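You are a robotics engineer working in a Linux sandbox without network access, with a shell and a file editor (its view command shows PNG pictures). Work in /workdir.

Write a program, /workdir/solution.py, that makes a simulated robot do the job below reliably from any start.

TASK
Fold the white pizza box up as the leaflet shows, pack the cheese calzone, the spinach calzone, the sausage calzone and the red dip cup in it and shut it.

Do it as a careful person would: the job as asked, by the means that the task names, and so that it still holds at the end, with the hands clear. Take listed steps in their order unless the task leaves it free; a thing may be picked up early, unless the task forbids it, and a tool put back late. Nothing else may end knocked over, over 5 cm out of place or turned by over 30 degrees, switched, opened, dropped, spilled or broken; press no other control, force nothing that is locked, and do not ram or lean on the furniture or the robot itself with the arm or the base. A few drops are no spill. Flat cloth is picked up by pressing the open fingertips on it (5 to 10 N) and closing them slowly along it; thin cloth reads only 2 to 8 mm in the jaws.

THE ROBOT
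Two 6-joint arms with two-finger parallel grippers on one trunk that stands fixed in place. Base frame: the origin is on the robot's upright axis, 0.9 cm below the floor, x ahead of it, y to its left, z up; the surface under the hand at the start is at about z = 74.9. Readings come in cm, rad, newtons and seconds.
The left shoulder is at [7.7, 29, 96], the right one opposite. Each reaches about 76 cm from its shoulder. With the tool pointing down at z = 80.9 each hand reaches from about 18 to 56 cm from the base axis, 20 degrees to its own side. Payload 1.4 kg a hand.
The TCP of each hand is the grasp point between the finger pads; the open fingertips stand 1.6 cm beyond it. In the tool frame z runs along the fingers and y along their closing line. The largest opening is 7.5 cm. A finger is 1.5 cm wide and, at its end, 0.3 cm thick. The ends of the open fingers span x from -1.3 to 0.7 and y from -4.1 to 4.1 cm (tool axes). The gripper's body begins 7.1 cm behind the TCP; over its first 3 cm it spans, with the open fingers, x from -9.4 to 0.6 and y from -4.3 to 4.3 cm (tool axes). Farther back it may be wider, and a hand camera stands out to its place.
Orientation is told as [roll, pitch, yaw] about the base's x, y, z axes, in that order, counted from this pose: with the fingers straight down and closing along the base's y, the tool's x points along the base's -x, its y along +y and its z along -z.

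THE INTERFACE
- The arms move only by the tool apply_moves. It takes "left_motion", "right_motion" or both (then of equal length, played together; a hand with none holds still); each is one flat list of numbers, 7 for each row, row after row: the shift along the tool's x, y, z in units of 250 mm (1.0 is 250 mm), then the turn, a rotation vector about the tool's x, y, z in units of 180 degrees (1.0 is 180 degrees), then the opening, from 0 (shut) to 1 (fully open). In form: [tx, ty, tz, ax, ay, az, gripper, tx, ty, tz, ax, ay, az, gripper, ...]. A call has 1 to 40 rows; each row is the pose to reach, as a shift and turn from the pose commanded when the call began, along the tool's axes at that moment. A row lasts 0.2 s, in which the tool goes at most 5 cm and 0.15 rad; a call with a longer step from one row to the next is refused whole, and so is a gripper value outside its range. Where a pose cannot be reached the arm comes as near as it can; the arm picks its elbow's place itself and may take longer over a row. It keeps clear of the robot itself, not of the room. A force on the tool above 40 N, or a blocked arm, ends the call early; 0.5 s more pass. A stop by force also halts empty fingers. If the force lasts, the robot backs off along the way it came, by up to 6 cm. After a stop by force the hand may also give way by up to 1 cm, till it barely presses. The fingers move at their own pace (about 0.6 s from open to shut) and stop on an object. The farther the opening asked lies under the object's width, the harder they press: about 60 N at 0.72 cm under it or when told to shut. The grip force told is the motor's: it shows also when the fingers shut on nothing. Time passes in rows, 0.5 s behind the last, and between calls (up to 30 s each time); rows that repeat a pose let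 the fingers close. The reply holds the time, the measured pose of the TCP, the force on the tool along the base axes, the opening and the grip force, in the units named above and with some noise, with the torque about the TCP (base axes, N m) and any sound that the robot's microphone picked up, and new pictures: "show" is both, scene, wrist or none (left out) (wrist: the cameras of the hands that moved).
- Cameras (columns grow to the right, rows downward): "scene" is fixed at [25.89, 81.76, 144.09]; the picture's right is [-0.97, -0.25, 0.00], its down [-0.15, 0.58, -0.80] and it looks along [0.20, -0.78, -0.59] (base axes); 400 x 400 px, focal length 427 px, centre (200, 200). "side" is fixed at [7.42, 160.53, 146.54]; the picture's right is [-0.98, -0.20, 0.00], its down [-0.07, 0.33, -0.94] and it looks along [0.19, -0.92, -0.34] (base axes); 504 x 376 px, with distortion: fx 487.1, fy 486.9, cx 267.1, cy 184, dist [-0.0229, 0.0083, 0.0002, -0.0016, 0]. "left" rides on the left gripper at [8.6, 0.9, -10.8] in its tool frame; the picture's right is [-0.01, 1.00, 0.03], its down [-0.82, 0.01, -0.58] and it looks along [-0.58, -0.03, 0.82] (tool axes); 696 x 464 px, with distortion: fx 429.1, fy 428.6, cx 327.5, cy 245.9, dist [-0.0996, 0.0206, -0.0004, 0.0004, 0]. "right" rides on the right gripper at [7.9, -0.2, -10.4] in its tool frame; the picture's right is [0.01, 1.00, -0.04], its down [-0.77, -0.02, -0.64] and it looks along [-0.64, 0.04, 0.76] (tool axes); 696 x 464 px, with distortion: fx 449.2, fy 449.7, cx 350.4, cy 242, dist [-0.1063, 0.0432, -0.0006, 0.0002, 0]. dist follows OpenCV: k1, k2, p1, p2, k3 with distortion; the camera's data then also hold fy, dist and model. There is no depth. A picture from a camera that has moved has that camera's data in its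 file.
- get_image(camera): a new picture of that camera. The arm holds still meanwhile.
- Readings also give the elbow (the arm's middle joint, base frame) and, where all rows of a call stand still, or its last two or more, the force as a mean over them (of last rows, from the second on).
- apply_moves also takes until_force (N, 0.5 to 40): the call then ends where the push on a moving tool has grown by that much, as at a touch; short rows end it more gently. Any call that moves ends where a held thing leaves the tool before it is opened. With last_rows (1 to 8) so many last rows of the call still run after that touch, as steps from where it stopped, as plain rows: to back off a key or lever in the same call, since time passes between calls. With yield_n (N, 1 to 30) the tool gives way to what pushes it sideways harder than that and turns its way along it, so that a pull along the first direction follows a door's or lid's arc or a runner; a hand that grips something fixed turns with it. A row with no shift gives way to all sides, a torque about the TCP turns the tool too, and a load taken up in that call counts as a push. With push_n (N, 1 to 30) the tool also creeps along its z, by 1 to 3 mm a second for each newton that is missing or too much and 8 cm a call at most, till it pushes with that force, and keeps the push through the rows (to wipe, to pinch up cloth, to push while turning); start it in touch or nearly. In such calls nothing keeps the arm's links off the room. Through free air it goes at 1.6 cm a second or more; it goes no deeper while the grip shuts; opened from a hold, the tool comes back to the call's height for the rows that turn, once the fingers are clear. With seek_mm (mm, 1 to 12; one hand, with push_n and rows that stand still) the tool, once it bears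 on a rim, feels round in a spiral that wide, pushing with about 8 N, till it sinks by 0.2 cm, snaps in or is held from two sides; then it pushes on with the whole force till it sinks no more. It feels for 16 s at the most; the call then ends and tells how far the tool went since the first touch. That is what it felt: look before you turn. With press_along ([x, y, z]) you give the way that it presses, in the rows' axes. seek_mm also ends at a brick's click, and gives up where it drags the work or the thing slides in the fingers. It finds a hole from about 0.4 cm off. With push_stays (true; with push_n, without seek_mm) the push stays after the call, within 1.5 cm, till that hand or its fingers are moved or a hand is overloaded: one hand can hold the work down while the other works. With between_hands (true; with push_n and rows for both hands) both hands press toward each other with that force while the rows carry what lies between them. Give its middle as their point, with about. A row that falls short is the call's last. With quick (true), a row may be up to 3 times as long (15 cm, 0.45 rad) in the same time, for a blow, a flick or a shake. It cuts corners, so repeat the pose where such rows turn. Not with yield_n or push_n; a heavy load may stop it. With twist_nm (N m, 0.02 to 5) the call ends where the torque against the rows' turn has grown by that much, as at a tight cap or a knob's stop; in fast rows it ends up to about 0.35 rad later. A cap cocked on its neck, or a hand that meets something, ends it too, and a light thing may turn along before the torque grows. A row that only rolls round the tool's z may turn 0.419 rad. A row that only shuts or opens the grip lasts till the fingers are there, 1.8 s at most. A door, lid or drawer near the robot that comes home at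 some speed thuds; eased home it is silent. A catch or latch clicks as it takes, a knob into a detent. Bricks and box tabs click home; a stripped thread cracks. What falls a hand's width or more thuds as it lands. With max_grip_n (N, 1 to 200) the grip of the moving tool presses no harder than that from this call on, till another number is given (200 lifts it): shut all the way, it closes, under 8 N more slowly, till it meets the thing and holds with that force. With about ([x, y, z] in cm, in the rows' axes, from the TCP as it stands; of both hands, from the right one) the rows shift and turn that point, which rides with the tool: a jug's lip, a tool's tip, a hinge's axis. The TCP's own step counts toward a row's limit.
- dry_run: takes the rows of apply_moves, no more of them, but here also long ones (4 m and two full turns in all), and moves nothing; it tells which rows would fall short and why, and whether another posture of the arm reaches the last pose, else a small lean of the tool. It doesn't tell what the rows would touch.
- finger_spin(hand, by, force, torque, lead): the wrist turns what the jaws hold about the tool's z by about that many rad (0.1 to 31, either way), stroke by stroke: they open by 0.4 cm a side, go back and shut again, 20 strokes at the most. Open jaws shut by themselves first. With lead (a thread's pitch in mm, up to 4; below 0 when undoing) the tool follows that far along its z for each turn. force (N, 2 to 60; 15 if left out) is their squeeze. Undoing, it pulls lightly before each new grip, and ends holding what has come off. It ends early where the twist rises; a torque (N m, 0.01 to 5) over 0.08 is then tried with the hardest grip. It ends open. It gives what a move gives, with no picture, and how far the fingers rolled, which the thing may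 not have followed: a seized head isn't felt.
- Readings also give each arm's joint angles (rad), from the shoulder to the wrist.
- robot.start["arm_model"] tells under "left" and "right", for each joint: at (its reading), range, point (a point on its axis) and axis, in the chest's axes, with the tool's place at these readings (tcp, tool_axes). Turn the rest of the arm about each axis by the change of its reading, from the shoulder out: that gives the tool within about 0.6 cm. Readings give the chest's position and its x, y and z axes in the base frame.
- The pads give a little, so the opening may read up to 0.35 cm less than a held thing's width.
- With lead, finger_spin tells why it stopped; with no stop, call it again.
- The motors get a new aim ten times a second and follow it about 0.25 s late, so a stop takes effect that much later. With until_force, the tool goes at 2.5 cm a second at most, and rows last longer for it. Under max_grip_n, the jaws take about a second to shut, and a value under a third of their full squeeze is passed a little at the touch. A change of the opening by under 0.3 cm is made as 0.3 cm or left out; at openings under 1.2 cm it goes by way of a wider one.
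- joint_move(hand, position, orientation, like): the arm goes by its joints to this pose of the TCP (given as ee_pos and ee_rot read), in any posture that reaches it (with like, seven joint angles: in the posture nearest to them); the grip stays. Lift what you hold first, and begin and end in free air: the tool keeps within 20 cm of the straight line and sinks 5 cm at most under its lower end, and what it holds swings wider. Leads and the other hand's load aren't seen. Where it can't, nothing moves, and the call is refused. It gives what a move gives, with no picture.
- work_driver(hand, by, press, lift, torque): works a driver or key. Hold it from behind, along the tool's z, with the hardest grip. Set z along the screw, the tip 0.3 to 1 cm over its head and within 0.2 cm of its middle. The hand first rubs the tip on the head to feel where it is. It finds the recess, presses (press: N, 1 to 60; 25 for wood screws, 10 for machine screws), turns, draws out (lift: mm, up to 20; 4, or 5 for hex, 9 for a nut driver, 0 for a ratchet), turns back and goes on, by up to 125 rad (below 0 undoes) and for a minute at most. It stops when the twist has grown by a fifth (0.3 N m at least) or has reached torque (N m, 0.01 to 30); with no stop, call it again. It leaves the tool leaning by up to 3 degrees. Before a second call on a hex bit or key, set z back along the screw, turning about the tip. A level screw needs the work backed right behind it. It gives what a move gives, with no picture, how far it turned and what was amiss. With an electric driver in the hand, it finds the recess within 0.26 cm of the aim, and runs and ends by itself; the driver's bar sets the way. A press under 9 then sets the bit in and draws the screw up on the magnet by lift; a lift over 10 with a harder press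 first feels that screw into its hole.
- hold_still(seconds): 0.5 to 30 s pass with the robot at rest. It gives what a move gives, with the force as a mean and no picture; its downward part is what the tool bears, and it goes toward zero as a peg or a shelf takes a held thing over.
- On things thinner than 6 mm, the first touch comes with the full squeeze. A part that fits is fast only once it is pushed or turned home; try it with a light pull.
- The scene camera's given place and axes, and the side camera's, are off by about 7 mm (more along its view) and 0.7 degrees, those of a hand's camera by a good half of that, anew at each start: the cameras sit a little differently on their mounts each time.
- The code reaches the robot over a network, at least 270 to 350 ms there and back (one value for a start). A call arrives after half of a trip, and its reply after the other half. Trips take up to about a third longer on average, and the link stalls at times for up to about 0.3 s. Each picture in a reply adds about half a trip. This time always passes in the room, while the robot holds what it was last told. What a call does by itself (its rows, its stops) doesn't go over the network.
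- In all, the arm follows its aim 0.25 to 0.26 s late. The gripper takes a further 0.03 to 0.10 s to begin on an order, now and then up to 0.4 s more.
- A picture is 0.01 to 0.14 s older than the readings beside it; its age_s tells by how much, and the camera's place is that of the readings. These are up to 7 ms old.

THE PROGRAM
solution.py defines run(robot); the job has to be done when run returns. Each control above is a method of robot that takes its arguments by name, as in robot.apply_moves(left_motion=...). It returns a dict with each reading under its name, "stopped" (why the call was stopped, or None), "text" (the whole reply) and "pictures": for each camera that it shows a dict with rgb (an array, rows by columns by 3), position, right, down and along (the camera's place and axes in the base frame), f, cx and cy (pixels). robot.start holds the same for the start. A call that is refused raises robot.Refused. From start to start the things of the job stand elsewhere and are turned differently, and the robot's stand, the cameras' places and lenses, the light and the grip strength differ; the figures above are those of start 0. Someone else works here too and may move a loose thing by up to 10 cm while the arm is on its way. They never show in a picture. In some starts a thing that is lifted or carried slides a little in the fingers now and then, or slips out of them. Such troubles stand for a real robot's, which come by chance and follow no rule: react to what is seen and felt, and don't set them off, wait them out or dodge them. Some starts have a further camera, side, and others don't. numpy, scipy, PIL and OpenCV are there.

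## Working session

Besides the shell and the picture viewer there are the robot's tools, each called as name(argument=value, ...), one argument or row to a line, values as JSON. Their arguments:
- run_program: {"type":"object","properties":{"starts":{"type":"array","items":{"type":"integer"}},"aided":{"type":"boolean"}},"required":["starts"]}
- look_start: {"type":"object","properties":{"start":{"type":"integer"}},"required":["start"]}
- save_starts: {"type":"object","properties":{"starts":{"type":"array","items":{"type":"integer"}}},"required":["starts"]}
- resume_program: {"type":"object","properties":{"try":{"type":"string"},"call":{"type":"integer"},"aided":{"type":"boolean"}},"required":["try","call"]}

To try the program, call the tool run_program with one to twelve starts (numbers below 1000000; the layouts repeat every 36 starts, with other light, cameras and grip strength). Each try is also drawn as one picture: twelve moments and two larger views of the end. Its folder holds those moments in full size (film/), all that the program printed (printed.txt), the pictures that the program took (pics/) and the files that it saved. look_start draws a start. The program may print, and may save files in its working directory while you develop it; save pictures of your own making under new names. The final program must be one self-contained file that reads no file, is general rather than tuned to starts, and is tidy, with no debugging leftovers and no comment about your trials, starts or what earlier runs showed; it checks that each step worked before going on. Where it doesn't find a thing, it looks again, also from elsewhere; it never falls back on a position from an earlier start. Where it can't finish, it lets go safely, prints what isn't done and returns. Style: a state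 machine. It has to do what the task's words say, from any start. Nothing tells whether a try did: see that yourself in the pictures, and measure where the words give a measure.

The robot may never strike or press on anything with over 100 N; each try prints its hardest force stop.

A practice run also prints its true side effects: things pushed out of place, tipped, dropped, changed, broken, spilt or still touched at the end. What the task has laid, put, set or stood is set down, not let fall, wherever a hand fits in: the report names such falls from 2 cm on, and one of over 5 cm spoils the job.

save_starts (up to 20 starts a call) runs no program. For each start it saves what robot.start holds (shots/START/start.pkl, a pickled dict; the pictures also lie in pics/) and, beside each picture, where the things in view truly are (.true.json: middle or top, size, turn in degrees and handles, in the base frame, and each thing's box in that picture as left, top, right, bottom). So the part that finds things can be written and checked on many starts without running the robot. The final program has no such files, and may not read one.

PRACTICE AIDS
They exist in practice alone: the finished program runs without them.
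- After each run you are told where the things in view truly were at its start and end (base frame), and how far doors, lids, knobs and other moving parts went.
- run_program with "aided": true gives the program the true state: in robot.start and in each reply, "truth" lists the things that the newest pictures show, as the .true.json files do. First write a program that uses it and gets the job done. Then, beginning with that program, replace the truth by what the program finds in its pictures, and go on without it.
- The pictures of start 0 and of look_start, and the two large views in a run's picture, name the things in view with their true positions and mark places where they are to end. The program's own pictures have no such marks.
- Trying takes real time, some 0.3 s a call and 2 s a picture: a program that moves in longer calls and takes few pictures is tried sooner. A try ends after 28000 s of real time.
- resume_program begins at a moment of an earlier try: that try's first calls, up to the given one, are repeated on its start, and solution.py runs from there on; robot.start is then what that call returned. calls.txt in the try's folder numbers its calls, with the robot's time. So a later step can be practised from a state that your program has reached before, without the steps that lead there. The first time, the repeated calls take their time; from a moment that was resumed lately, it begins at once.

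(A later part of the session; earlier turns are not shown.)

```bash
cd /workdir && ls old; wc old/e22.py old/e23.py old/pack0.py; cat old/e23.py | head -120; ./ln 075_start1 '' 170 | tail -n +1 | head -60
```

```text
arm0.py
calib.py
cell0.py
dev_a
dev_b
e1.py
e10.py
e11.py
e12.py
e13.py
e14.py
e15.py
e16.py
e17.py
e18.py
e19.py
e2.py
e20.py
e21.py
e22.py
e23.py
e3.py
e4.py
e5.py
e6.py
e7.py
e8.py
e9.py
exp_cal.py
ops0.py
ops1.py
ops2.py
ops3.py
ops4.py
ops5.py
pack0.py
pin0.py
see0.py
sol075.py
tries.py
   55   516  3467 old/e22.py
   56   526  3355 old/e23.py
   71   877  5307 old/pack0.py
  182  1919 12129 total
SCHED = dict(a=(3, 13, 0), b=(3, 21, 0), c=(3, 21, 7), d=(1, 21, 7))


def trial(W, name, A, k, v):
    lean, F, P = SCHED[v]
    C = crease(name, W.ang); D = depth_of(name) - (.28 if name == 'inner' else 0); w = 7.5; inside = w + .1 - D - .4
    pose = lambda *a: pinched(name, *a); H = W.B @ C; out = f'\n {v}:'
    def st(pic=False):
        s = f' {A.width - D:.2f}g{A.squeeze:.0f}a{W.tru[name] + (W.tru["rim"] if name == "inner" else 0):.1f}'
        fit = W.box.fit(W.fresh[0]) if W.fresh else None
        if fit:
            Tt = inv(H) @ nudged(W.box.place(W.fresh[0]), fit['move']) @ A.offset; sp = pose(*k, A.width, 0, 0)[1]
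            s += f'[l{np.arcsin(-Tt[2, 1] * np.sign(Tt[0, 1])) / DEG:.1f} i{apply(Tt, sp)[0]:.1f} f{A.force @ H[:3, 0]:.0f}]'
        return s
    T, spot = pose(*k, w, -inside, -lean)
    A.line(H @ shift(0, 0, 2) @ T, width=w); A.settle(.2)
    A.line([H @ shift(0, 0, 1) @ T, H @ T, H @ shift(0, 0, -.25) @ T], step=.8)
    A.accept(); A.send(A.aims([A.goal] * 2, (0, 0, -5), spot * [1, -.1, 1])); W.box.loosen(.5, 1)
    A.send([A.cmd] * 6, np.linspace(7.5, D + .6, 7)[1:], loose=True); out += st(); A.accept(); push = -F * Z - P * H[:3, 0]
    A.send(A.aims([A.goal] * 3, push, spot * [1, .5, 1]), show='wrist'); out += st()
    for dw in (.28, -.04): A.jaws(D + dw, 1, loose=True); out += st()
    spot = pose(*k, A.width, 0, 0)[1]; T0 = A.pose(); c = apply(T0, spot); out += ' |'
    for t in (2, 4, 7, 14):
        A.line(hinge(c, -H[:3, 1], t * DEG) @ T0, push=push, spot=spot, loose=True, hold=0, show='wrist' if t in (4, 14) else 'none'); out += st()
    A.accept(); A.line([shift(0, 0, 1.2) @ A.pose()] * 2, width=7.5, max_grip_n=200)
    A.line([shift(0, 0, 3) @ A.pose(), H @ pose(*k, 7.5, -2, 0, 7)[0]], show='both'); W.box.loosen(.7, 1.5); W.box.doubt[name] = 2; W.study()
    return out


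def main(robot):
    W = Dev(robot)
    first = [s for s in W.fresh if s.camera in SIDE]
    for A in W.arms.values(): W.park(A)
    W.find_box(shift(41, 7, 74.3), 26, 180, first)
    for A in W.arms.values():
        shots = [s for s in first if s.camera == A.name]
        for h, spins in ((15, (0, 180)), (11, (90, 270)), (12, (45, 135, 225, 315))):
            opts = [(t * .01 + abs(y - 3) * .01, [placed(rot(Y * -t * DEG) @ rz(s * DEG) @ DOWN, np.array([0, y, h]))]) for t in (0, 15) for s in spins for y in (-8, 12, 20)]
            for _, _, i, _ in ranked(W, opts, 7.5, (), [A.name])[:1]:
                A.go(W.B @ opts[i][1][0], 7.5, show='wrist'); W.study(); shots += W.fresh
        A.offset = tool_offset(shots)
        if A.offset is None: A.offset = np.eye(4); print('no offset')
        W.park(A)
    W.things = dict(W.tthings); s = -np.sign(W.B[0, 0]); tag = '+' if s > 0 else '-'
    W.things['leaflet'] = (W.B, (-40 * s - 20, -30, 0), (-40 * s + 20, 50, 27))
    for name in ('side' + tag, 'inner'):
        out = []
        try:
            v, A, key = plan_pinch(W, name); away(W, A.other); out += [A.name[0], key]
            A.go(W.B @ crease(name, W.ang) @ pinched(name, *key[:3], 7.5, -2, -3, 7)[0], 7.5, show='both'); W.study()
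            for v in SCHED: out.append(trial(W, name, A, key[:3], v))
        except Fault as e:
            out.append(str(e)[:60])
            if 'no ' not in str(e):
                for A in W.arms.values(): lift_off(A)
        print(robot.n, name, *out)
== 075_start1
[20] SURVEY [44.5 11.2 73.8] 160 ([44.6, 11.2, 73.4], 159.0) inland 20.4 ca[31. 39.] ca[ 60. -38.] ca[69. 31.] cu[ 30. -40.] [ 0.7 -0.1 -0.9] [ 0.1  0.1 -0.2]
[31] 20 Pinch s+ r(-20,1,6,46)  v0.71 ^46 s+=18(19) be+=0(0) | 44.6 11.1 159 e0.1,0.1,0
[55] 31 Sweep s+ l(0,1,0,-20,-20) r(-6,4,30,90,225) v0.70 sw164/11 ^159 s+=88(89) be+=-34(-32) | 44.6 11.1 160 e0.2,0.2,-1
[63] 55 Move s+ l(0,-1,0,1)  v1.00 ^88 s+=87(78) be+=-34(-30) | 40.3 9.3 177 e0.1,0.2,-1
[74] 63 Pinch s- l(-10,-1,3,46)  v0.83 ^10 s-=10(12) be-=0(0) | 40.8 9.0 178 e0.1,0.3,-0
[90] 74 Sweep s+ l(30,-1,0,-10,-10) r(-6,4,42,90,225) v0.64 sw168/3 ^160 s+=91(93) be+=-37(-37) | 40.9 9.3 178 e0.1,-0.0,-0
[116] 90 Sweep s- l(-20,-1,3,-3,-5) r(0,4,42,90,180) v0.42 sw161/13 ^107 s-=63(61) be-=-0(0) | 40.7 9.7 180 e0.2,0.2,0
[141] 116 Sweep s- l(-30,-1,0,-10,-10) r(0,8,30,45,135) v0.42 sw163/9 ^142 s-=84(58) be-=-4(2) | 41.5 10.4 180 e0.1,0.2,0
[162] 141 Sweep s- l(-40,1,3,-3,-5) r(6,0,42,90,180) v0.39 sw168/8 ^142 s-=84(84) be-=-5(-3) | 41.8 10.8 180 e0.1,0.2,0
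[175] 162 Pinch inner l(0,1,2.5,46)  v0.96 ^22 inner=5(9) rim=6(4) | 42.0 10.6 180 e-0.1,0.2,0
[193] 175 Ear fe- l(15,315,225) r(0,26,0,0,180) v0.90 sw143/6 ^143 fe-=74(93) s-=80(93) | 41.9 10.6 180 e-0.0,0.2,0
[212] 193 Ear be+ l(15,225,90) r(-6,26,42,90,180) v0.82 sw172/8 ^165 be+=86(88) s+=83(87) | 41.8 10.6 180 e0.1,0.3,0
[232] 212 Ear fe+ l(15,180,270) r(-6,26,0,0,180) v0.75 sw144/8 ^147 fe+=77(77) s+=86(88) | 41.8 10.7 180 e0.1,0.2,0
[252] 232 Ear be- r(30,45,135) l(0,-8,30,270,90) v0.58 sw173/7 ^162 be-=86(88) s-=77(80) | 41.9 10.5 180 e-0.0,0.4,0
[259] 252 Move s- l(-10,-1,3,1)  v0.86 ^86 s-=85(84) be-=85(88) | 41.7 10.5 180 e-0.0,0.3,-0
[268] 259 Move s+ r(-10,1,0,1)  v0.95 ^87 s+=87(87) be+=86(89) | 38.4 8.6 177 e0.0,0.3,0
[308] 268 Roll front l(10,1,5) r(0,4,30,90,270) v0.51 sw168/7 sw258/7 ^91 front=52(54) rim=36(21) inner=72(90) s+=88(83) s-=84(95) fe+=86(76) fe-=83(91) | 39.5 10.8 170 e
[316] 308 Move s- l(-20,1,0,1)  v0.88 ^87 s-=85(81) be-=85(86) | 35.6 15.0 177 e0.2,0.1,-1
[343]   heard click, click
[352] 316 Roll front l(10,1,3.5) r(6,4,30,90,270) v0.55 sw198/2 sw266/8 ^90 front=90(90) rim=88(86) inner=91(94) s+=90(89) s-=89(89) fe+=90(90) fe-=90(90) | 36.7 15.0 175
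[365] 352 Pinch w- r(0,-1,0,46)  v1.00 ^10 w-=10(12) | 36.1 14.9 175 e0.1,0.5,0
[373] 365 Move front l(0,1,0,1)  v1.00 ^90 front=90(90) rim=86(86) | 40.5 15.4 177 e-0.2,0.3,0
[395]   disagrees left -4
[396] 373 Sweep w- r(20,1,-6,-10,-10) l(6,30,42,270,45) v0.57 sw177/10 ^172 w-=93(91) | 40.2 14.6 177 e0.4,0.4,0
[403] 396 Move s+ l(10,1,-3,1)  v0.87 ^90 s+=89(85) be+=86(84) | 40.6 15.1 175 e-0.5,0.3,1
[410] 403 Move front l(-10,1,-3,1)  v0.83 ^90 front=90(90) rim=84(86) | 40.1 15.4 177 e-0.1,0.2,1
[423] 410 Pinch w+ r(0,1,-4,36)  v0.45 ^16 w+=16(6) | 40.0 15.7 178 e-0.1,-0.1,0
[431] 423 Move s+ l(-10,-1,3,1)  v0.81 ^89 s+=89(63) be+=86(84) | 42.3 14.7 178 e0.2,0.2,-1
[449]   disagrees left 3
[450] 431 Sweep w+ r(-40,1,0,-3,-5) l(0,22,42,315,180) v0.39 sw177/5 ^35 w+=16(13) | 42.3 14.2 178 e0.4,0.2,-0
[475]   disagrees left 7
[476] 450 Sweep w+ r(-20,-1,6,-10,-10) l(6,26,42,270,180) v0.44 sw138/12 ^120 w+=71(71) | 42.3 14.0 179 e0.4,0.1,0
[493] 476 Sweep w+ r(-30,1,0,-20,-20) l(0,18,15,315,180) v0.42 sw175/4 ^172 w+=92(91) | 42.3 14.0 179 e0.4,0.1,-0
[507] 493 Pinch flap r(0,-1,-4,46)  v0.94 ^47 flap=20(23) | 42.6 14.4 179 e0.1,0.3,0
[528] 507 Sweep flap r(0,-1,0,-10,-10) l(0,18,30,315,180) v0.84 sw151/6 ^147 flap=76(78) | 42.5 14.3 179 e0.4,0.1,0
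[546] 528 Carry cup [ 30. -40.] r(260,0,-15,0,0,30) v0.94 to [5.1 5.5]-0 w5.42 d[-0.  -0.2  0.3] seen [5.9 5.2] 0.4 true [5.2 5.4 1.4] 0
[563] 546 Carry calzone [31. 39.] l(0,0,0,0,0,2) v1.00 to [ 5.1 -3.1]90 w4.9 d[-0.1 -0.  -0.1] seen [ 5.1 -3.6] 0.2 true [ 4.4 -3.8  1.2] 0
[581] 563 Carry calzone [ 60. -38.] r(0,-12,-40,0,0,2) v0.53 to [-5.1  3.3]-90 w4.84 d[-0.1  0.  -0. ] seen [-5.3  3.1] 1.0 true [-5.7  3.6  1.2] 0
[592] 581 Carry calzone [69. 31.] l(0,-12,-45,0,1.5,3) v-0.16 to [ 0. 21.]90 seen [-25.7 -17.1] 1.9 true [-25.8 -17.    0.9] 0
[592] FAULT PACK the calzone is not between the fingers
[604] RECOVER [42.3 14.4 73.3] 179 ([42.1, 14.5, 73.4], 179.0) inland 18.0 ca[37. 18.] ca[48. 10.] ca[69. 31.] cu[36.  9.] s+=89(64)
[621] 604 Carry calzone [69. 31.] l(0,-12,-45,-5,0,3) v-0.23 to [ 0. 21.]90 w4.81 d[ 0.1 -0.   0.1] seen [-0. 21.] 1.0 true [ 0.1 20.   1.2] 0
[635] 621 Carry calzone [42. -7.] l(0,0,-15,0,0,1) v0.72 to [-3.1 -5. ]180 w4.73 d[-0.1  0.   0.2] seen [-3.8 -5.1] 0.5 true [-3.4 -5.4  1.2] 0
[647] 635 LiftLid back r(1,29,1,-20,0) l(0,1) v0.90 ^0 back=0(4) lid=-4(-0) flap=76(76) w+=90(92) w-=93(91) be+=86(88) be-=85(84) | 42.0 14.8 178 e-0.0,0.1,1
[660] 647 LiftLid back r(1,26,1,-20,0) l(10,1) v0.68 ^6 back=6(4) lid=-4(-3) flap=76(76) w+=90(91) w-=93(92) be+=86(88) be-=85(84) | 41.6 14.7 178 e0.3,0.3,0
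[673] 660 LiftLid back r(1,29,1,0,0) l(0,1) v0.55 ^5 back=5(5) lid=-4(-4) flap=76(76) w+=90(91) w-=93(91) be+=86(88) be-=85(83) | 42.0 15.2 177 e-0.1,-0.1,1
[675]   disagrees right 50
[676]   disagrees right 44
[682] 673 Move s+ r(-20,1,3,1)  v0.78 ^89 s+=88(83) be+=86(88) | 39.6 6.8 181 e-0.1,0.2,-1
[696] 682 LiftLid back r(1,29,1,-20,10) l(10,1) v0.61 ^5 back=5(6) lid=-4(-3) flap=76(73) w+=90(91) w-=93(93) be+=86(88) be-=85(86) | 39.4 7.0 179 e0.1,0.2,1
[709] 696 LiftLid back r(1,26,1,0,10) l(10,1) v0.48 ^6 back=6(5) lid=-4(-3) flap=76(73) w+=90(91) w-=93(93) be+=86(88) be-=85(86) | 39.3 7.4 179 e0.2,0.0,1
[717] END SHUT faults 1 cpu 88
== 075_start11
[19] SURVEY [34.5 25.2 74.5] 181 ([35.1, 24.9, 74.3], -179.0) inland 14.1 ca[48. 54.] ca[ 56. -20.] ca[29. 57.] cu[ 35. -21.] [-0.1  0.2  0.2] [ 0.  -0.1 -0.3]
[33] 19 Pinch s- l(0,1,0,46)  v1.00 ^11 s-=11(10) be-=0(0) | 34.0 25.7 182 e1.2,-0.7,-1
[58] 33 Sweep s- l(-20,-1,3,-10,-10) r(6,4,42,90,270) v0.50 sw160/11 ^147 s-=84(84) be-=-10(-27) | 34.4 25.8 182 e0.7,-0.4,0
[67] 58 Move s- l(0,1,0,1)  v0.76 ^86 s-=84(77) be-=-10(-31) | 42.8 24.3 178 e0.8,-0.3,0
[78] 67 Pinch s+ l(0,1,0,36)  v0.85 ^10 s+=10(11) be+=0(0) | 42.6 23.8 176 e0.6,-0.0,0
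[114]   disagrees right -6
```

```bash
cd /workdir && grep -l "tuck" old/*.py; cat old/ops5.py | cut -c1-220; ls runs | tail -32 | tr '\n' ' '; cat runs/063*/printed.txt | cut -c1-260 | head -40
```

```text
old/e20.py
old/sol075.py
def upright(fore, flip):
    """Tool orientation in a crease's frame: closing across the crease, leaning along it."""
    return aim((0, 0, 0), (0, np.tan(fore * DEG), -1), (0, flip, 0))[:3, :3]


def corner(R, y=0.0):
    return np.array([.6 if R[2, 0] < 0 else -.6, y, 1.55])


def placed(R, place, y=0.0):
    return frame(R, place - R @ corner(R, y))


STANCES = [(t, rot(rz(a * DEG) @ Y * t * DEG) @ rz(s * DEG) @ DOWN)
           for t in (0, 15, 30, 42) for a in range(0, 360, 45 if t else 360) for s in range(0, 360, 45)]
SHUT = hand_spheres(0)[:2 * len(FINGER)]


def overhang(R, way):
    """How far the shut fingers stand out in this level direction beyond their tip."""
    P = SHUT[:, :3] @ R.T
    up, ahead = P[:, 2] - P[:, 2].min(), P @ way + SHUT[:, 3]
    return ahead[up < 4].max() - ahead[up < .4].max()


def touching(T, block, away, S=SHUT):
    """The tool pose moved away until its fingers just touch the block."""
    s = np.arange(-.5, 7, .05)
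    hit = np.nonzero(Blocks([block]).gap(np.c_[apply(T, S[:, :3]), S[:, 3]] + s[:, None, None] * np.r_[away, 0]) < 0)[0]
    return shift(*away * (s[hit[-1]] if len(hit) else 0)) @ T


def ranked(W, options, width, skip=(), hands=SIDE, jump=2, margin=1):
    """(score, arm, index, spheres) for options [(cost, poses in the box frame)], the best first."""
    P = W.B @ np.array([o[1] for o in options]); cost = np.array([o[0] for o in options]); out = []
    blocks = Blocks(W.fixed() + [b for n, b in box_blocks(W.B, W.ang).items() if n not in skip])
    for h in hands:
        A = W.arms[h]; Q, room = A.chain.ik(P); room = np.where(np.abs(np.diff(Q, axis=1)).max((1, 2), initial=0) < jump, room.min(1), -1)
        I = np.nonzero((room > .06) & (room / .35 > cost))[0]
        if not len(I): continue
        S = arm_spheres(A.chain, Q[I], width)[:, :, BULK].reshape(len(I), -1, 4)
        v = np.min([room[I] / .35, (blocks.gap(S) - margin) / 2, ((S[..., 2] - S[..., 3]).min(1) - W.table - .4) / 1.2], 0).clip(max=1) - cost[I]
        out += [(a, A, i, s) for a, i, s in zip(v, I, S) if a > 0]
    return sorted(out, key=lambda o: -o[0])


def pair(W, options, width, skip, spots, hands=SIDE, cost=lambda i, P: 0):
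    """Best worker option together with a stance for the other hand on one of the spots."""
    holds = [(t * .004, [placed(R, np.r_[p, z]) for z in (CARD / 2, 6)]) for p in spots for t, R in STANCES]
    lists = {}; best = (0,)
    for v, A, i, S in ranked(W, options, width, skip, hands)[:120]:
        if v <= best[0] + .02: break
        if A.name not in lists:
            found = ranked(W, holds, 0, (), [A.other.name])
            lists[A.name] = [np.array([f[k] for f in found]) for k in (0, 2)] + [np.array([f[3][:BULK.sum()][22::2] for f in found])]
        u, J, H = lists[A.name]; m = u > best[0]
        if not m.any(): continue
        t = np.minimum(np.minimum(v, u[m]), (gap_between(H[m], S) - 2.5) / 3) - cost(i, np.array([holds[j][1][0][:3, 3] for j in J[m]])); j = (t + .001 * np.minimum(gap_between(H[m], S[::5]), 20)).argmax()
        if min(v, t[j]) > best[0]: best = (min(v, t[j]), A, i, holds[J[m][j]][1][0])
    if not best[0]: raise Fault('no pair')
    return best


def away(W, A):
    if A.q[0] * SIDE[A.name] < 0.2: W.park(A)


def press(A, T, F, w=0):
    A.go(shift(0, 0, 3) @ T, w); A.line([shift(0, 0, 1) @ T, T, shift(0, 0, -.4) @ T], step=.8)
    A.accept(); A.send(A.aims([A.goal] * 3, (0, 0, -F)))


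def lift_off(A, up=5):
    A.accept(); A.line([A.pose()] * 2 + [shift(0, 0, up) @ A.pose()])


def middle(name):
    """Where the middle of a panel lies along its crease."""
    o = PANELS[name][3]; y = apply(inv(crease(name)), np.c_[o, np.zeros(len(o))])[:, 1]
    return (y.min() + y.max()) / 2 + (1.5 * np.sign(y.sum()) if 'wing' in name else 0)


def pinched(name, fore, flip, u, w, x, t, z=CARD / 2):
    U = upright(fore, flip); R = rot((0, -t * DEG, 0)) @ U; spot = corner(R, -np.sign(U[0, 1]) * (w / 2 + .1))
    return frame(R, (x, u + middle(name), z) - R @ spot), spot


def plan_pinch(W, name, roll=46, lean=3.0, hands=SIDE):
    C = crease(name, W.ang); D = depth_of(name) - (.28 if name == 'inner' else 0); w = 7.5; inside = w + .1 - D - .55
    keys = list(itertools.product(range(-40, 41, 10), (1, -1), (0, -2.5, 2.5) if name == 'inner' else (0, -3, 3, -6, 6) if 'side' in name else (0, -4, 4), (roll, roll - 10)))
    opts = [(abs(k[0]) * .005 + abs(k[2]) * .015 + (roll - k[3]) * .03, [C @ pinched(name, *k[:3], w, -inside, -lean, 6)[0]] + [C @ pinched(name, *k[:3], D, 0, t)[0] for t in (-lean, k[3] / 2, k[3])]) for k in keys]
    try: v, A, i, _ = ranked(W, opts, 6, family(name), hands)[0]
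    except IndexError: raise Fault('no pinch')
    return v, A, keys[i]


def pinch(W, name, F=13, roll=46, lean=3.0, hands=SIDE):
    C = crease(name, W.ang); D = depth_of(name) - (.28 if name == 'inner' else 0); w = 7.5; inside = w + .1 - D - .55
    pose = lambda *a: pinched(name, *a)
    v, A, key = plan_pinch(W, name, roll, lean, hands); k, roll = key[:3], key[3]; away(W, A.other)
    A.go(W.B @ C @ pose(*k, 7.5, -2, -lean, 7)[0], 7.5, show='both'); W.study(); H = W.B @ C
    T, spot = pose(*k, w, -inside, -lean)
    A.line(H @ shift(0, 0, 2) @ T, width=w); A.settle(.2)
    A.line([H @ shift(0, 0, 1) @ T, H @ T, H @ shift(0, 0, -.25) @ T], step=.8)
    A.accept(); A.send(A.aims([A.goal] * 2, (0, 0, -5), spot * [1, -.1, 1]))
    i0 = apply(inv(H) @ A.pose(), spot)
    A.send([A.cmd] * 8, np.linspace(7.5, D - .3, 9)[1:], loose=True); A.accept(); A.send(A.aims([A.goal] * 3, (0, 0, -F), spot * [1, .5, 1])); w1 = f'{A.width} g{A.squeeze:.0f} o{apply(inv(H) @ A.pose(), TIP)[0] + A.widt
    spot = pose(*k, A.width, 0, 0)[1]; T0 = A.pose(); c = apply(T0, spot); ts = np.linspace(0, roll, 15)[1:]
    A.line([hinge(c, -H[:3, 1], t * DEG) @ T0 for t in ts], push=(0, 0, -F), spot=spot, width=[D - .3 - .32 * (t > 5) for t in ts], loose=True); peak = W.tru[name]; w2 = A.width
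    A.accept(); A.line([shift(0, 0, 1.2) @ A.pose()] * 2, width=7.5)
    A.line([shift(0, 0, 3) @ A.pose(), H @ pose(*k, 7.5, -2, 0, 7)[0]], show='both'); W.box.loosen(.5, 1)
    if name == 'inner': W.box.doubt['rim'] = 4
    W.measure(name, 0, 35)
    W.say(f'pinch {name} {A.name[0]} {key} {v:.1f} i{i0.round(1)} w{w1} {w2} peak {peak} {W.ang[name]:.0f}', only=[name])
    return W.ang[name] > 8


def panel_at(name, a):
    """Frame, in its crease's frame, of the panel that is pushed when this fold has got to a degrees."""
    if name != 'front': return bent(a)
    front = np.interp(a, (60, 85, 160), (0, 10, 88))
    return bent(front) @ shift(5.31, 0, 0) @ bent(a - front)


def reach_of(name):
    return 5.9 if name in ('front', 'rim') else depth_of(name)


def hooked(name, C, key, a, out=0.0, depth=1.7):
    """Pose (box frame) of the open hand whose outer finger bears on the panel at this angle, and that finger's tip."""
    fore, flip, u, r0, r1 = key; D = reach_of(name); roll = np.interp(a, (30, 100), (r0, r1))
    U = upright(fore, flip); R = bent(roll)[:3, :3] @ U; spot = corner(R, np.sign(U[0, 1]) * 3.75)
    if a < 90 + roll:
        p = apply(panel_at(name, a), (D, 0, -CARD / 2)); p = p - bent(roll)[:3, 2] * min(depth, p[2])
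    else:
        p = apply(panel_at(name, a), (D - depth, 0, -CARD / 2 - .15 * np.sin((a - 90 - roll) * DEG)))
    return C @ frame(R, p + (out, u + middle(name), 0) - R @ spot), spot


def hold_spots(name):
    return [(x, y) for x in (-6, 0, 6) for y in ((18, 22, 26, 30, 34) if PANELS[name][0] == 'lid' else (4, 8, 18) if name == 'rim' else (-8, -4, 0, 4, 8))]


def slope(W, name):
    return W.ang['rim'] + .89 * W.ang['inner'] if name == 'rim' else W.ang[name]


def plan_sweep(W, name, top, hands=SIDE):
    a0 = slope(W, name); C = crease(name, W.ang)
    keys = [(f, s, u, *r) for f in range(-40, 41, 10) for s in (1, -1) for u in ((0, -2.5, 2.5) if name == 'rim' else (0, -3, 3, -6, 6)) for r in ((-20, -20), (-10, -10), (-3, -5), (-3, 15), (-10, 0)) if r[1] < 0 or top 
    opts = [(abs(k[0]) * .005 + abs(k[2]) * .02 + .1 * (k[3] > -5), [shift(0, 0, z) @ hooked(name, C, k, a, o)[0] for a, o, z in ((a0, 1.2, 5), (a0, 1.2, 0), (90, 0, 0), (top, 0, 0), (80, 3.5, 6))]) for k in keys]
    v, A, i, Th = pair(W, opts, 7.5, family(name), hold_spots(name), hands, lambda i, P: .04 * np.abs(apply(inv(C), P)[:, 1] - middle(name) - keys[i][2]))
    return v, A, keys[i], Th


def swing(W, A, name, start, end, pose, push, lead=20):
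    """Pushes a panel round its crease, each step from where the hand has truly got to."""
    H = W.B @ crease(name, W.ang); grid = np.arange(start, end + 8, 1.0); log = ''
    track = np.array([apply(inv(H) @ W.B @ p[0], p[1]) * (1, 0, 1) for p in map(pose, grid)]); a, extra, bias = start, 0.0, np.zeros(3)
    while a < end - 5 and extra < 7:
        aims = []; A.accept(); to = min(a + lead, end + 4); steps = [pose(x) for x in np.linspace(a, to, 4)[1:]]
        for T, spot, *_ in steps:
            aims += A.aims(A.chain.ik(A.reading(shift(*H[:3, :3] @ bias) @ W.B @ T)[None])[0], push(a + 5) + extra * (H @ bent(a))[:3, 2], spot)
        A.send(aims, [s[2] for s in steps] if _ else None, hold=0, loose=True)
        if _: spot = spot * [1, A.width / max(_[0], .1), 1]
        off = track - apply(inv(H) @ A.pose(), spot) * (1, 0, 1); i = np.linalg.norm(off, axis=1).argmin(); a = grid[i]; d = np.linalg.norm(off[i])
        if name == 'front' and a > 40: bias = np.clip(bias * .9 + .5 * off[i], -.8, .8)
        extra = max(0, extra + np.clip((to - a - 6) / 8, -1, 1.5)); log += f' {a:.0f}' + (f'/{d:.1f}' if d > .5 else '') + ':' + ','.join(f'{W.tru[n]:.0f}' for n in (family('front') + ['front ear+', 'front ear-'] if name
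    return log + f' x{extra:.1f}'


def sweep(W, name, top, hold=5, hands=SIDE):
    v, A, k, Th = plan_sweep(W, name, top, hands); C = crease(name, W.ang); out = []; D = reach_of(name)
    away(W, A); press(A.other, W.B @ Th, 19); W.box.loosen(.3, .5)
    A.go(shift(0, 0, 6) @ W.B @ hooked(name, C, k, slope(W, name), 1.2)[0], 7.5, show='wrist'); W.study()
    for _ in range(3):
        a0 = slope(W, name); low = D * np.sin(a0 * DEG) < 2.6; d = D * np.sin(a0 * DEG) if low else 1.9; H = W.B @ C
        pose = lambda a: hooked(name, C, k, a, 0, np.interp(a, (90, 125), (d, 1.9))); spot = pose(0)[1]
        T = W.B @ hooked(name, C, k, a0, 1.2, d)[0]; A.line(shift(0, 0, d + 2) @ T); A.settle(.5)
        if low: A.line(shift(0, 0, -.6) @ T, step=.8); A.accept(); A.send(A.aims([A.goal] * 2, (0, 0, -4), spot)); A.accept()
        else: A.line(T, step=.8); A.settle(.3)
        A.line(W.B @ pose(a0)[0], step=.4, push=-5 * H[:3, 0] - 1 * low * Z, spot=spot)
        out.append(swing(W, A, name, a0, top, pose, lambda a: (H @ bent(a))[:3, 2] * (1 + .02 * a) * (name != 'rim') - H[:3, 0] * np.interp(a, (20, 70), (5, 2) if name == 'rim' else (4, 0)))); W.call('hold_still', second
        A.accept(); A.line([shift(*H[:3, 0] * 1.5 + 4 * Z) @ A.pose(), shift(*H[:3, 0] * 3.5 + 6 * Z) @ W.B @ pose(80)[0]], step=1, show='wrist', loose=True); W.box.loosen(.5, 1)
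        if name == 'rim': W.box.doubt.update(front=3)
        out.append(f'rest {W.measure(name, 0, 115):.0f};')
        if slope(W, name) > top * .35: break
    if name != 'rim': lift_off(A.other, 7); W.box.loosen(.2, .5)
    W.say(f'sweep {name} {A.name[0]} {k} {Th[:2, 3].round()} {v:.1f} ' + ' '.join(map(str, out)))
    return A


def straddled(key, a, front, r, lean, gap=None, out=0.0):
    """Pose (box frame), leading tip and opening of the hand that rolls the inner wall in while it backs the front wall."""
    fore, flip, u = key; U = upright(fore, flip); R = bent(-lean)[:3, :3] @ U; rim = np.interp(a, (20, 70, 215, 270), (0, 10, 25, 80))
    P = bent(front) @ shift(5.31, 0, 0) @ bent(rim) @ shift(.68, 0, 0) @ bent(a - front - rim); p = apply(P, (r, 0, -.3))
    if a < 95 - lean:
        p = apply(P, (5.27, 0, -.3)); d = bent(95 - lean)[:3, 0]; p = p - d * min(5.27 - r, p[2] / d[2])
    w = 0 if gap is None else np.clip((5.31 * np.cos(front * DEG) + gap - p[0]) / np.cos(lean * DEG), 1.3, 7.5); spot = corner(R, -np.sign(U[0, 1]) * (w / 2 + .1))
    return crease('front') @ frame(R, p + (out, u, 0) - R @ spot), spot, w


def carried(k, a, out=0):
    return straddled(k, a, np.interp(a, (50, 90, 158), (0, 14, 80)), 3.3, np.interp(a, (90, 175), (35, 22)), np.interp(a, (110, 150), (0, 1.5)) if a > 110 else None, out)


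def rolled(k, a):
    return straddled(k, a, np.interp(a, (160, 200, 260), (85, 82, 86)), np.interp(a, (155, 200, 235, 260), (2.9, 3.1, 3.3, 3.2)), np.interp(a, (160, 200, 240), (35, 15, 0)), .1)


HEEL = np.array([-9.0, 0, -7.1])


def heeled(k, tilt):
    return crease('front') @ placed(upright(tilt * k[1], k[1]), np.array([-.34, k[2], 2.6]))


def touched(W, A, level, force):
    """Learns the fingers' true length from a touch at a known height."""
    S = hand_spheres(A.width)[:2 * len(FINGER)]; low = (apply(A.pose(), S[:, :3])[:, 2] - S[:, 3]).min() + .03 * force - level
    A.offset = A.offset @ shift(0, 0, .6 * np.clip(low, -.7, .7)); return low


def roll_in(W):
    keys = [(f * s, s, u * s) for f in range(-30, 11, 10) for s in (1, -1) for u in (3.5, 5)]; a0 = W.ang['inner']
    opts = [(abs(k[0]) * .005 + abs(k[2]) * .02, [shift(0, 0, z) @ carried(k, a, o)[0] for a, o, z in ((a0, 1.5, 5), (a0, 1.5, 0), (100, 0, 0))] + [rolled(k, a)[0] for a in (155, 268)] + [heeled(k, 31)]) for k in keys]
    v, A, i, Th = pair(W, opts, 4, PANELS, hold_spots('rim'), SIDE, lambda i, P: .04 * np.abs(P[:, 0])); k = keys[i]
    away(W, A); press(A.other, W.B @ Th, 19); W.box.loosen(.3, .5)
    A.go(W.B @ opts[i][1][0], 0, show='wrist'); W.study(); H = W.B @ crease('front'); T, spot, _ = carried(k, a0, 1.5); T = shift(0, 0, -apply(T, spot)[2]) @ W.B @ T
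    A.line(shift(0, 0, 2) @ T); A.settle(.5); A.line(shift(0, 0, -.6) @ T, step=.8); A.accept(); A.send(A.aims([A.goal] * 2, (0, 0, -4), spot)); A.accept(); dz = touched(W, A, W.table, 4)
    A.line(shift(*-1.7 * H[:3, 0]) @ A.pose(), step=.4, push=-5 * H[:3, 0] - Z, spot=spot)
    say = lambda t: W.say(t, A, only=family('front') + ['side+', 'side-', 'front ear+', 'front ear-'])
    push = lambda a: (H @ bent(a))[:3, 2] * 1.5 * (a > 70) - H[:3, 0] * np.interp(a, (20, 70), (4, 0))
    say(f'roll {k} {v:.1f} dz{dz:.1f}' + swing(W, A, 'rim', a0, 88, lambda a: straddled(k, a, 0, 4.1, np.interp(a, (22, 50), (35, 5))), push))
    A.accept(); A.line([shift(*H[:3, 0] * 1.5 + Z) @ A.pose(), shift(0, 0, 5) @ W.B @ carried(k, 45, 3)[0]], show='wrist'); a0 = W.measure('inner', 10, 70)
    A.line(W.B @ carried(k, a0, 2.6)[0]); A.settle(.3); say(f'low {a0:.0f}'); A.line(W.B @ carried(k, a0)[0])
    say(swing(W, A, 'front', a0, 180, lambda a: carried(k, a), lambda a: np.interp(a, (160, 170), (1.5, 5)) * (H @ bent(np.interp(a, (78, 155, 170), (40, 105, 180))))[:3, 2]))
    for steps, F in (([(186, 85, r, 20, g) for r, g in zip(np.linspace(3.0, 3.0, 5), np.linspace(1.7, .1, 5))], 4), ([(a, 85, 2.9, l, .1) for a, l in ((178, 24), (170, 28), (162, 32), (155, 35))], 0)):
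        P = [straddled(k, *s) for s in steps]; A.accept()
        A.line([W.B @ p[0] for p in P], 9, 1, -F * Z, P[0][1], width=[p[2] for p in P], loose=True, show='both'); say('step')
    W.dump()
    say(swing(W, A, 'front', 160, 258, lambda a: rolled(k, a), lambda a: -Z * np.interp(a, (215, 250), (7, 3)), 20)); W.snap(A.name); W.dump()
    A.accept(); A.line([W.B @ heeled(k, k[0] * k[1])] * 3, width=1.25, loose=True); say('shut')
    A.line([W.B @ heeled(k, t) for t in np.linspace(k[0] * k[1], 29, 8)], turn=.07, loose=True); say('tilted'); W.dump()
    for F in (8, 15, 22):
        A.accept(); A.line([A.pose()] * 3, push=-F * Z, spot=HEEL, loose=True); say(f'push {F} {A.squeeze}')
    A.jaws(0, 6, loose=True, max_grip_n=15, show='both'); say(f'sq {A.squeeze}')
    A.accept(); A.line([A.pose()] * 3, loose=True); A.jaws(4, loose=True, max_grip_n=200); say('open'); lift_off(A, 8); W.snap(A.name); say('up')


def plan_ear(W, name, top, hands=SIDE):
    a0 = W.ang[name]; C = crease(name, W.ang); u = middle(name); D = depth_of(name)
    first, last = C[:3, 2], (C @ bent(top))[:3, 2]
    keys = [(t, R) for t, R in STANCES if overhang(R, last) < 1.5 and overhang(R, first) < 2.2]
    tips = [apply(C @ bent(a), (D - 1.7, u, -o)) + (0, 0, z) for a, o, z in ((a0, 2.5, 5), (a0, 2.5, -1), (45, .5, -1), (90, .5, 0), (top, .5, 0), (70, .5, 5))]
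    opts = [(t * .004 + .2 * overhang(R, last) + .03 * sum(overhang(R, (C @ bent(a))[:3, 2]) for a in (0, 50, 100)), [placed(R, p - first * overhang(R, first) * (k < 2)) for k, p in enumerate(tips)]) for t, R in keys]
    on = [(x, y) for x in (-6, 0, 6) for y in (-8, 0, 8, 18, 26) if np.hypot(*((x, y) - tips[4][:2])) > 7]
    v, A, i, Th = pair(W, opts, 0, family(PANELS[name][0]), on, hands)
    return v, A, keys[i], Th


def ear(W, name, top, hold=5, hands=SIDE):
    v, A, (t, R), Th = plan_ear(W, name, top, hands); a0 = W.ang[name]; ang = dict(W.ang); C = crease(name, ang)
    def pose(a, out=0):
        P = C @ bent(a); T = touching(placed(R, apply(P, (depth_of(name) - np.interp(a, (40, 100), (1.3, 1.9)), middle(name), 0)) - (0, 0, np.interp(a, (40, 100), (1.5, .5)))), box_blocks(np.eye(4), {**ang, name: a})[nam
        return shift(*-P[:3, 2] * out) @ T, TIP
    away(W, A); press(A.other, W.B @ Th, 19); W.box.loosen(.3, .5); side = PANELS[name][0]; T = pose(a0, 1.3)[0]
    A.go(W.B @ shift(*C[:3, 1] * np.sign(C[2, 1]) * 5) @ T, 0, show='wrist'); W.study(); A.line(W.B @ T, step=1); A.settle(.2)
    out = [swing(W, A, name, a0 - 10, top, pose, lambda a: (W.B @ C @ bent(a))[:3, 2] * .007 * max(a, 0), 28), f'side {W.tru[side]}']
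    W.call('hold_still', seconds=hold); A.accept(); back = [W.B @ pose(a)[0] for a in np.linspace(top, top * .55 - 15, 7)]; A.line(back)
    A.line(shift(0, 0, 6) @ back[-1], show='wrist'); W.box.loosen(.3, 1); W.box.doubt[side] = 4; W.measure(name, 0, 115); lift_off(A.other, 7); W.box.loosen(.2, .5)
    W.say(f'ear {name} {A.name[0]} {t} {v:.1f} ' + ' '.join(out))


def gripped(W, name, fore, flip, u):
    U = upright(fore, flip)
    return crease(name, W.ang) @ placed(U, np.array([-.34 * (name == 'front'), u + middle(name), depth_of(name) - 2.8]))


def move_box(W, Bt):
    walls = [n for n in ('side+', 'side-') if W.ang[n] > 55] + ['front'] * int(W.ang['inner'] > 80); M = inv(W.B) @ Bt
    keys = list(itertools.product(walls, range(-40, 41, 10), (1, -1), (0, -3, 3)))
    opts = [(abs(k[1]) * .005 + abs(k[3]) * .02, [shift(0, 0, z) @ between(np.eye(4), M, t) @ gripped(W, *k) for t, z in ((0, 6), (0, 0), (.5, 0), (1, 0), (1, 6))]) for k in keys]
    v, A, i, _ = ranked(W, opts, 4, PANELS)[0]; T = gripped(W, *keys[i]); W.park(A.other)
    A.go(W.B @ shift(0, 0, 6) @ T, 5, show='wrist'); W.study(); A.line(W.B @ T, step=1); A.settle(.4); A.jaws(0); w = A.width
    A.line([shift(0, 0, .7) @ between(W.B, Bt, t) @ T for t in np.linspace(0, 1, 6)] + [Bt @ T], step=1, turn=.04)
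    W.box.B = Bt; W.box.loosen(1.5, 4); A.jaws(4); A.line(shift(0, 0, 7) @ A.pose(), show='both'); W.study()
    W.say(f'move {A.name[0]} {keys[i]} {v:.1f} w{w} {W.B[:2, 3].round(1)}')
065_start40 065_start43 065_start57 065_start65 066_start43 066_start57 067_start37 067_start43 067_start57 067_start65 068_start11 068_start18 068_start25 069_start18 070_start11 070_start25 070_start37 070_start65 071_start17 072_start18 072_start22 072_start26 073_start22 074_start22 075_start1 075_start11 075_start15 075_start18 075_start2 075_start5 075_start7 075_start9 [499] down back=91 flap=86 front=90 inner=97 lid=74 wing+=89 wing-=96 | r [-0.1 -1.1  8.7] F[5. 5. 0.] w0.0 | 41.3 8.5 179.0 
[502] tuck -0.2 back=90 flap=90 front=90 lid=76 wing+=89 wing-=96 | l [  0.8 -11.7   6.5] F[-4. -8.  0.] w0.0 | 41.3 8.5 179.0 
[503] in back=88 flap=107 front=90 lid=84 wing+=89 wing-=96 | r [-0.1 -0.8  7. ] F[5. 6. 4.] w0.0 | 41.3 8.5 179.0 
[504] off back=88 flap=90 front=90 inner=97 lid=89 wing+=89 wing-=96 | 41.3 8.4 179.0 
dump 504
[505] lid 177 back=90 flap=89 front=90 inner=97 lid=91 wing+=89 wing-=96 | r [ 0.  -0.8  5.4] F[4. 4. 1.] w0.0 | 41.3 8.4 179.0 
[506] lid 180 back=91 flap=89 front=90 inner=97 lid=91 wing+=89 wing-=96 | r [ 0.  -0.8  5.3] F[7. 7. 5.] w0.0 | 41.3 8.4 179.0 
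[507] lid 183 back=91 flap=89 front=90 inner=97 lid=91 wing+=89 wing-=96 | r [ 0.  -0.9  5.2] F[2. 4. 7.] w0.0 | 41.3 8.4 179.0 
[508] press back=91 flap=89 front=90 inner=97 lid=91 wing+=89 wing-=96 | r [ 0.3 -0.8  4.9] F[ 2.  3. 18.] w0.0 | 41.3 8.4 179.0 
[509] up back=88 flap=89 front=90 inner=97 lid=90 wing+=89 wing-=96 | 41.3 8.4 179.0 
[512] end back=88 flap=89 front=90 inner=97 lid=90 wing+=89 wing-=96 | 41.3 8.4 179.0 
calls 512 cpu 0.6
```

```bash
cd /workdir && cat old/e20.py | cut -c1-260; for r in 061 062; do cat runs/$r*/printed.txt | cut -c1-150 | head -22; done
```

```text
def main(robot):
    W = Dev(robot); W.load(); A = W.arms['right']; H = A.other; k = (10, -1, 0, 12)
    say = lambda t, *a: W.say(t, *a, only=family('back') + ['inner', 'front'])
    k = (20, -1, 0, 12)
    A.line([W.B @ lid_pose(k, x)[0] for x in np.linspace(140, 167, 6)[1:]], show='scene'); say('down', A)
    keys = list(itertools.product(range(-30, 31, 10), (1, -1)))
    pose = lambda k, y: crease('front') @ placed(bent(-40)[:3, :3] @ upright(*k), np.array([y, 0, 6.4]))
    _, _, i, _ = ranked(W, [(abs(k[0]) * .005, [pose(k, 3), pose(k, -1.5)]) for k in keys], 0, PANELS, ['left'])[0]
    W.ang.update(back=90, lid=76)
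    H.go(W.B @ pose(keys[i], 3), 0, show='both'); H.settle(.3); A.accept(); A.send(A.aims([A.goal] * 2, (0, 0, -3)))
    for y in (-.2,): H.line(W.B @ pose(keys[i], y), step=.5, show='both'); say(f'tuck {y}', H)
    A.line(W.B @ lid_pose(k, 174)[0], step=.4, push=(0, 0, -3), show='both'); say('in', A)
    H.line(W.B @ pose(keys[i], 3), show='both'); say('off'); W.dump()
    for a in (177, 180, 183):
        A.accept(); A.line(W.B @ lid_pose(k, a)[0], step=.4, push=(0, 0, -4), show='both'); say(f'lid {a}', A)
    A.accept(); A.send(A.aims([A.goal] * 3, (0, 0, -15)), show='scene'); say('press', A)
    A.accept(); A.line([W.B @ lid_pose(k, a)[0] for a in (180, 170, 150, 130)], show='both'); say('up'); W.call('hold_still', seconds=20); W.snap('scene'); W.snap('left'); say('end')
[446] pack red dip cup r (0, 0, -20, 0, 0) ((3.1, 5.5, 180), 315) 1.0 w5.36 g6.3 z0.3 w5.36 [1.7 5.1 1. ] | 41.0 16.8 176.0 
[463] pack sausage calzone r (180, 0, -30, 0, 0) ((5.1, -3.1, 90), 0) 0.6 w4.67 g5.8 z0.5 w4.67 [ 3.5 -3.3  0.8] | 41.0 16.8 176.0 
[475] pack cheese calzone l (0, 0, 0, 0, 1.5) ((-5.1, 3.3, 270), 0) 0.8 w4.6 g5.5 z0.2 w4.6 [-6.6  3.1  0.8] | 41.0 16.8 176.0 
dump 475
[480] held ('front', 0, 1, 0) 0.92 [39.7  7.6] be+=94 be-=98(102) front=90 fe+=90 fe-=90 inner=96 rim=85 side+=89(92) side-=89 | l [ 0.4 -9.9  3.1] F[
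[490] raise r ('+', 29, 1, -20, 10) 0.7 w0.28 g8.3 0.0,6.1 0.0,7.8 0.0,8.0 be+=94 flap=85 lid=-4 wing+=89 | 40.9 7.1 178.0 
dump 490
dump 498
[504] shut r (0, -1, 0, 13) 0.9  60:0,12,85,89,96,94 90:0,12,85,89,96,94 120:0,18,85,89,96,94 140:0,44,85,89,96,94 155:91,59,86,89,96,94 165:91,70,86,
  File "solution.py", line 1449, in main
    raise_lid(W); W.dump(); shut(W)
  File "solution.py", line 1434, in shut
    W.say(f'shut {A.name[0]} {k} {v:.1f} {log}', A, only=[]); lift_off(A, 8); W.ang.update(back=90, lid=90); W.park(A, show='both'); W.call('hold_stil
  File "solution.py", line 1135, in lift_off
    A.accept(); A.line([A.pose()] * 2 + [shift(0, 0, up) @ A.pose()])
  File "solution.py", line 825, in line
    raise Fault(f"{self.name} arm: the way is out of its range {Q[room.argmin()].round(2)}")
<run_path>.Fault: right arm: the way is out of its range [ 0.74  1.04  0.51  1.32 -0.2   0.81]
calls 504 cpu 2.9
[499] down back=91 flap=86 front=90 inner=97 lid=73 wing+=89 wing-=96 | r [-0.2 -1.1  8.7] F[5. 5. 0.] w0.0 | 41.4 8.5 179.0 
[502] tuck 0 back=89 flap=103 front=90 inner=97 lid=78 wing+=89 wing-=96 | l [  0.8 -10.9   6.3] F[-5. -3. -3.] w0.0 | 41.4 8.5 179.0 
[503] tuck -0.7 back=88 flap=114 front=90 inner=97 lid=79 wing+=89 wing-=96 | l [  0.8 -10.1   6.3] F[-5. -4. -1.] w0.0 | 41.4 8.5 179.0 
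[504] tuck -1.4 back=87 flap=121 front=90 inner=97 lid=80 wing+=89 wing-=96 | l [ 0.8 -9.5  6.4] F[-2. -2. -2.] w0.0 | 41.4 8.5 179.0 
[505] off back=87 flap=86 front=90 inner=97 lid=80 wing+=89 wing-=96 | 41.4 8.5 179.0 
dump 505
[506] lid 172 back=87 flap=86 front=90 inner=97 lid=80 wing+=89 wing-=96 | r [-0.1 -0.7  7.9] F[5. 6. 7.] w0.0 | 41.4 8.5 179.0 
[507] lid 176 back=91 flap=90 front=90 inner=97 lid=76 wing+=89 wing-=96 | r [-0.5 -1.4  7.9] F[ 6.  9. 10.] w0.0 | 41.8 8.9 -180.0 
[508] lid 180 back=91 flap=89 front=90 inner=97 lid=76 wing+=89 wing-=96 | r [-1.1 -2.   7.8] F[ 5.  7. 12.] w0.0 | 42.4 9.4 -179.0 
[509] lid 184 back=91 flap=88 front=90 inner=97 lid=76 wing+=89 wing-=96 | r [-1.  -2.1  7.7] F[ 3.  5. 16.] w0.0 | 42.4 9.4 -179.0 
[510] press back=90 flap=88 front=90 inner=97 lid=76 wing+=89 wing-=96 | r [-0.8 -2.   7.5] F[-0.  1. 22.] w0.0 | 42.4 9.4 -179.0 
[511] up back=84 flap=86 front=90 inner=97 lid=62 wing+=89 wing-=96 | 42.4 9.4 -179.0 
[514] end back=84 flap=86 front=90 inner=97 lid=62 wing+=89 wing-=96 | 42.4 9.4 -179.0 
calls 514 cpu 0.7
```

```bash
cd /workdir && ls runs/061*/ ; grep -l "raise_lid" -r old tools tmp 2>/dev/null; sed -n '/def lid_pose/,$p' old/pack0.py | cut -c1-250;  sed -n '/def raise_lid/,/^def lid_pose/p' old/pack0.py | cut -c1-250
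```

```text
calls.txt
film
film.png
log.pkl
pics
printed.txt
solution.py
state475.pkl
state490.pkl
state498.pkl
old/pack0.py
old/e18.py
old/e19.py
old/dev_a/pack0.py
old/dev_a/e18.py
old/dev_a/e19.py
old/dev_a/e17.py
old/e17.py
def lid_pose(k, a, out=0):
    fore, flip, u, r1 = k; lean = np.interp(a, (100, 180), (40, 15)); R = bent(-lean)[:3, :3] @ upright(fore, flip); back = min(.66 * a, 90)
    P = bent(back) @ shift(5.3, 0, 0) @ bent(a - back); r = np.interp(a, (70, 110), (15.8, r1)); p = apply(P, (r, 0, -.3))
    if a < 95 - lean:
        p = apply(P, (20.3, 0, -.3)); d = bent(95 - lean)[:3, 0]; p = p - d * min(20.3 - r, p[2] / d[2])
    return crease('back') @ placed(R, p + (out, u, 0)), corner(R)


def shut(W):
    a0 = W.ang['back']; keys = list(itertools.product(range(-30, 31, 10), (1, -1), (-5, 0, 5), (13, 10)))
    opts = [(abs(k[0]) * .004 + abs(k[2]) * .02 + (17.3 - k[3]) * .02, [shift(0, 0, 5) @ lid_pose(k, a0, 4)[0]] + [lid_pose(k, a, o)[0] for a, o in ((a0, 4), (60, 0), (100, 0), (140, 0), (180, 0))]) for k in keys]
    v, A, i, _ = ranked(W, opts, 0, PANELS, ['right'])[0]; k = keys[i]; log = ''
    A.go(W.B @ opts[i][1][0], 0, show='wrist'); W.study(); A.line([W.B @ lid_pose(k, a0, o)[0] for o in (4, 0)])
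    marks = (a0, 60, 90, 120, 140, 155, 165, 170, 175, 180, 183)
    for a, b in zip(marks, marks[1:]):
        if a == 140:
            H = A.other; H.jaws(4); H.line([shift(0, 0, 3) @ H.pose(), shift(*-12 * W.B[:3, 1] + 3 * Z) @ H.pose()], show='both'); W.dump()
        A.line([W.B @ lid_pose(k, x)[0] for x in np.linspace(a, b, 6)[1:]], step=2.5, show='scene'); log += f' {b}:' + ','.join(f'{W.tru[n]:.0f}' for n in family('back') + ['back ear+'])
    W.say(f'shut {A.name[0]} {k} {v:.1f} {log}', A, only=[]); lift_off(A, 8); W.ang.update(back=90, lid=90); W.park(A, show='both'); W.call('hold_still', seconds=10); W.snap('scene'); W.say('end')
def raise_lid(W):
    keys = list(itertools.product('+-', (29, 26), (1, -1), (-20, 0), (0, 10, 20)))
    opts = [((32 - k[1]) * .02 + (k[3] + 45 - k[4] + 20) * .005, [shift(0, 0, 5) @ wing_grip(k, 0)] + [wing_grip(k, a) for a in (0, 22, 50)]) for k in keys]
    v, A, i, _ = next(r for r in ranked(W, opts, 3, PANELS, ['right']) if gap_between(r[3], r[1].other.spheres()) > 1); k = keys[i]; log = ''
    A.go(W.B @ opts[i][1][0], 3.5, show='wrist'); W.study(); A.line(W.B @ wing_grip(k, 0), step=1); A.settle(.3); A.jaws(0, 6, max_grip_n=6); log += f'w{A.width} g{A.squeeze}'
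    for a, b in ((0, 22), (22, 50), (50, 30)):
        A.line([W.B @ wing_grip(k, x) for x in np.linspace(a, b, 10)[1:]], step=2.5, show='scene'); log += f" {W.tru['back']},{W.tru['lid']}"
    A.jaws(3.5, max_grip_n=200); A.line(A.pose() @ shift(0, 0, -6), show='both'); W.box.doubt['lid'] = 4; W.measure('back', 0, 30)
    W.say(f'raise {A.name[0]} {k} {v:.1f} {log}', only=family('back') + ['back ear+', 'back ear-'])


def lid_pose(k, a, out=0):
```

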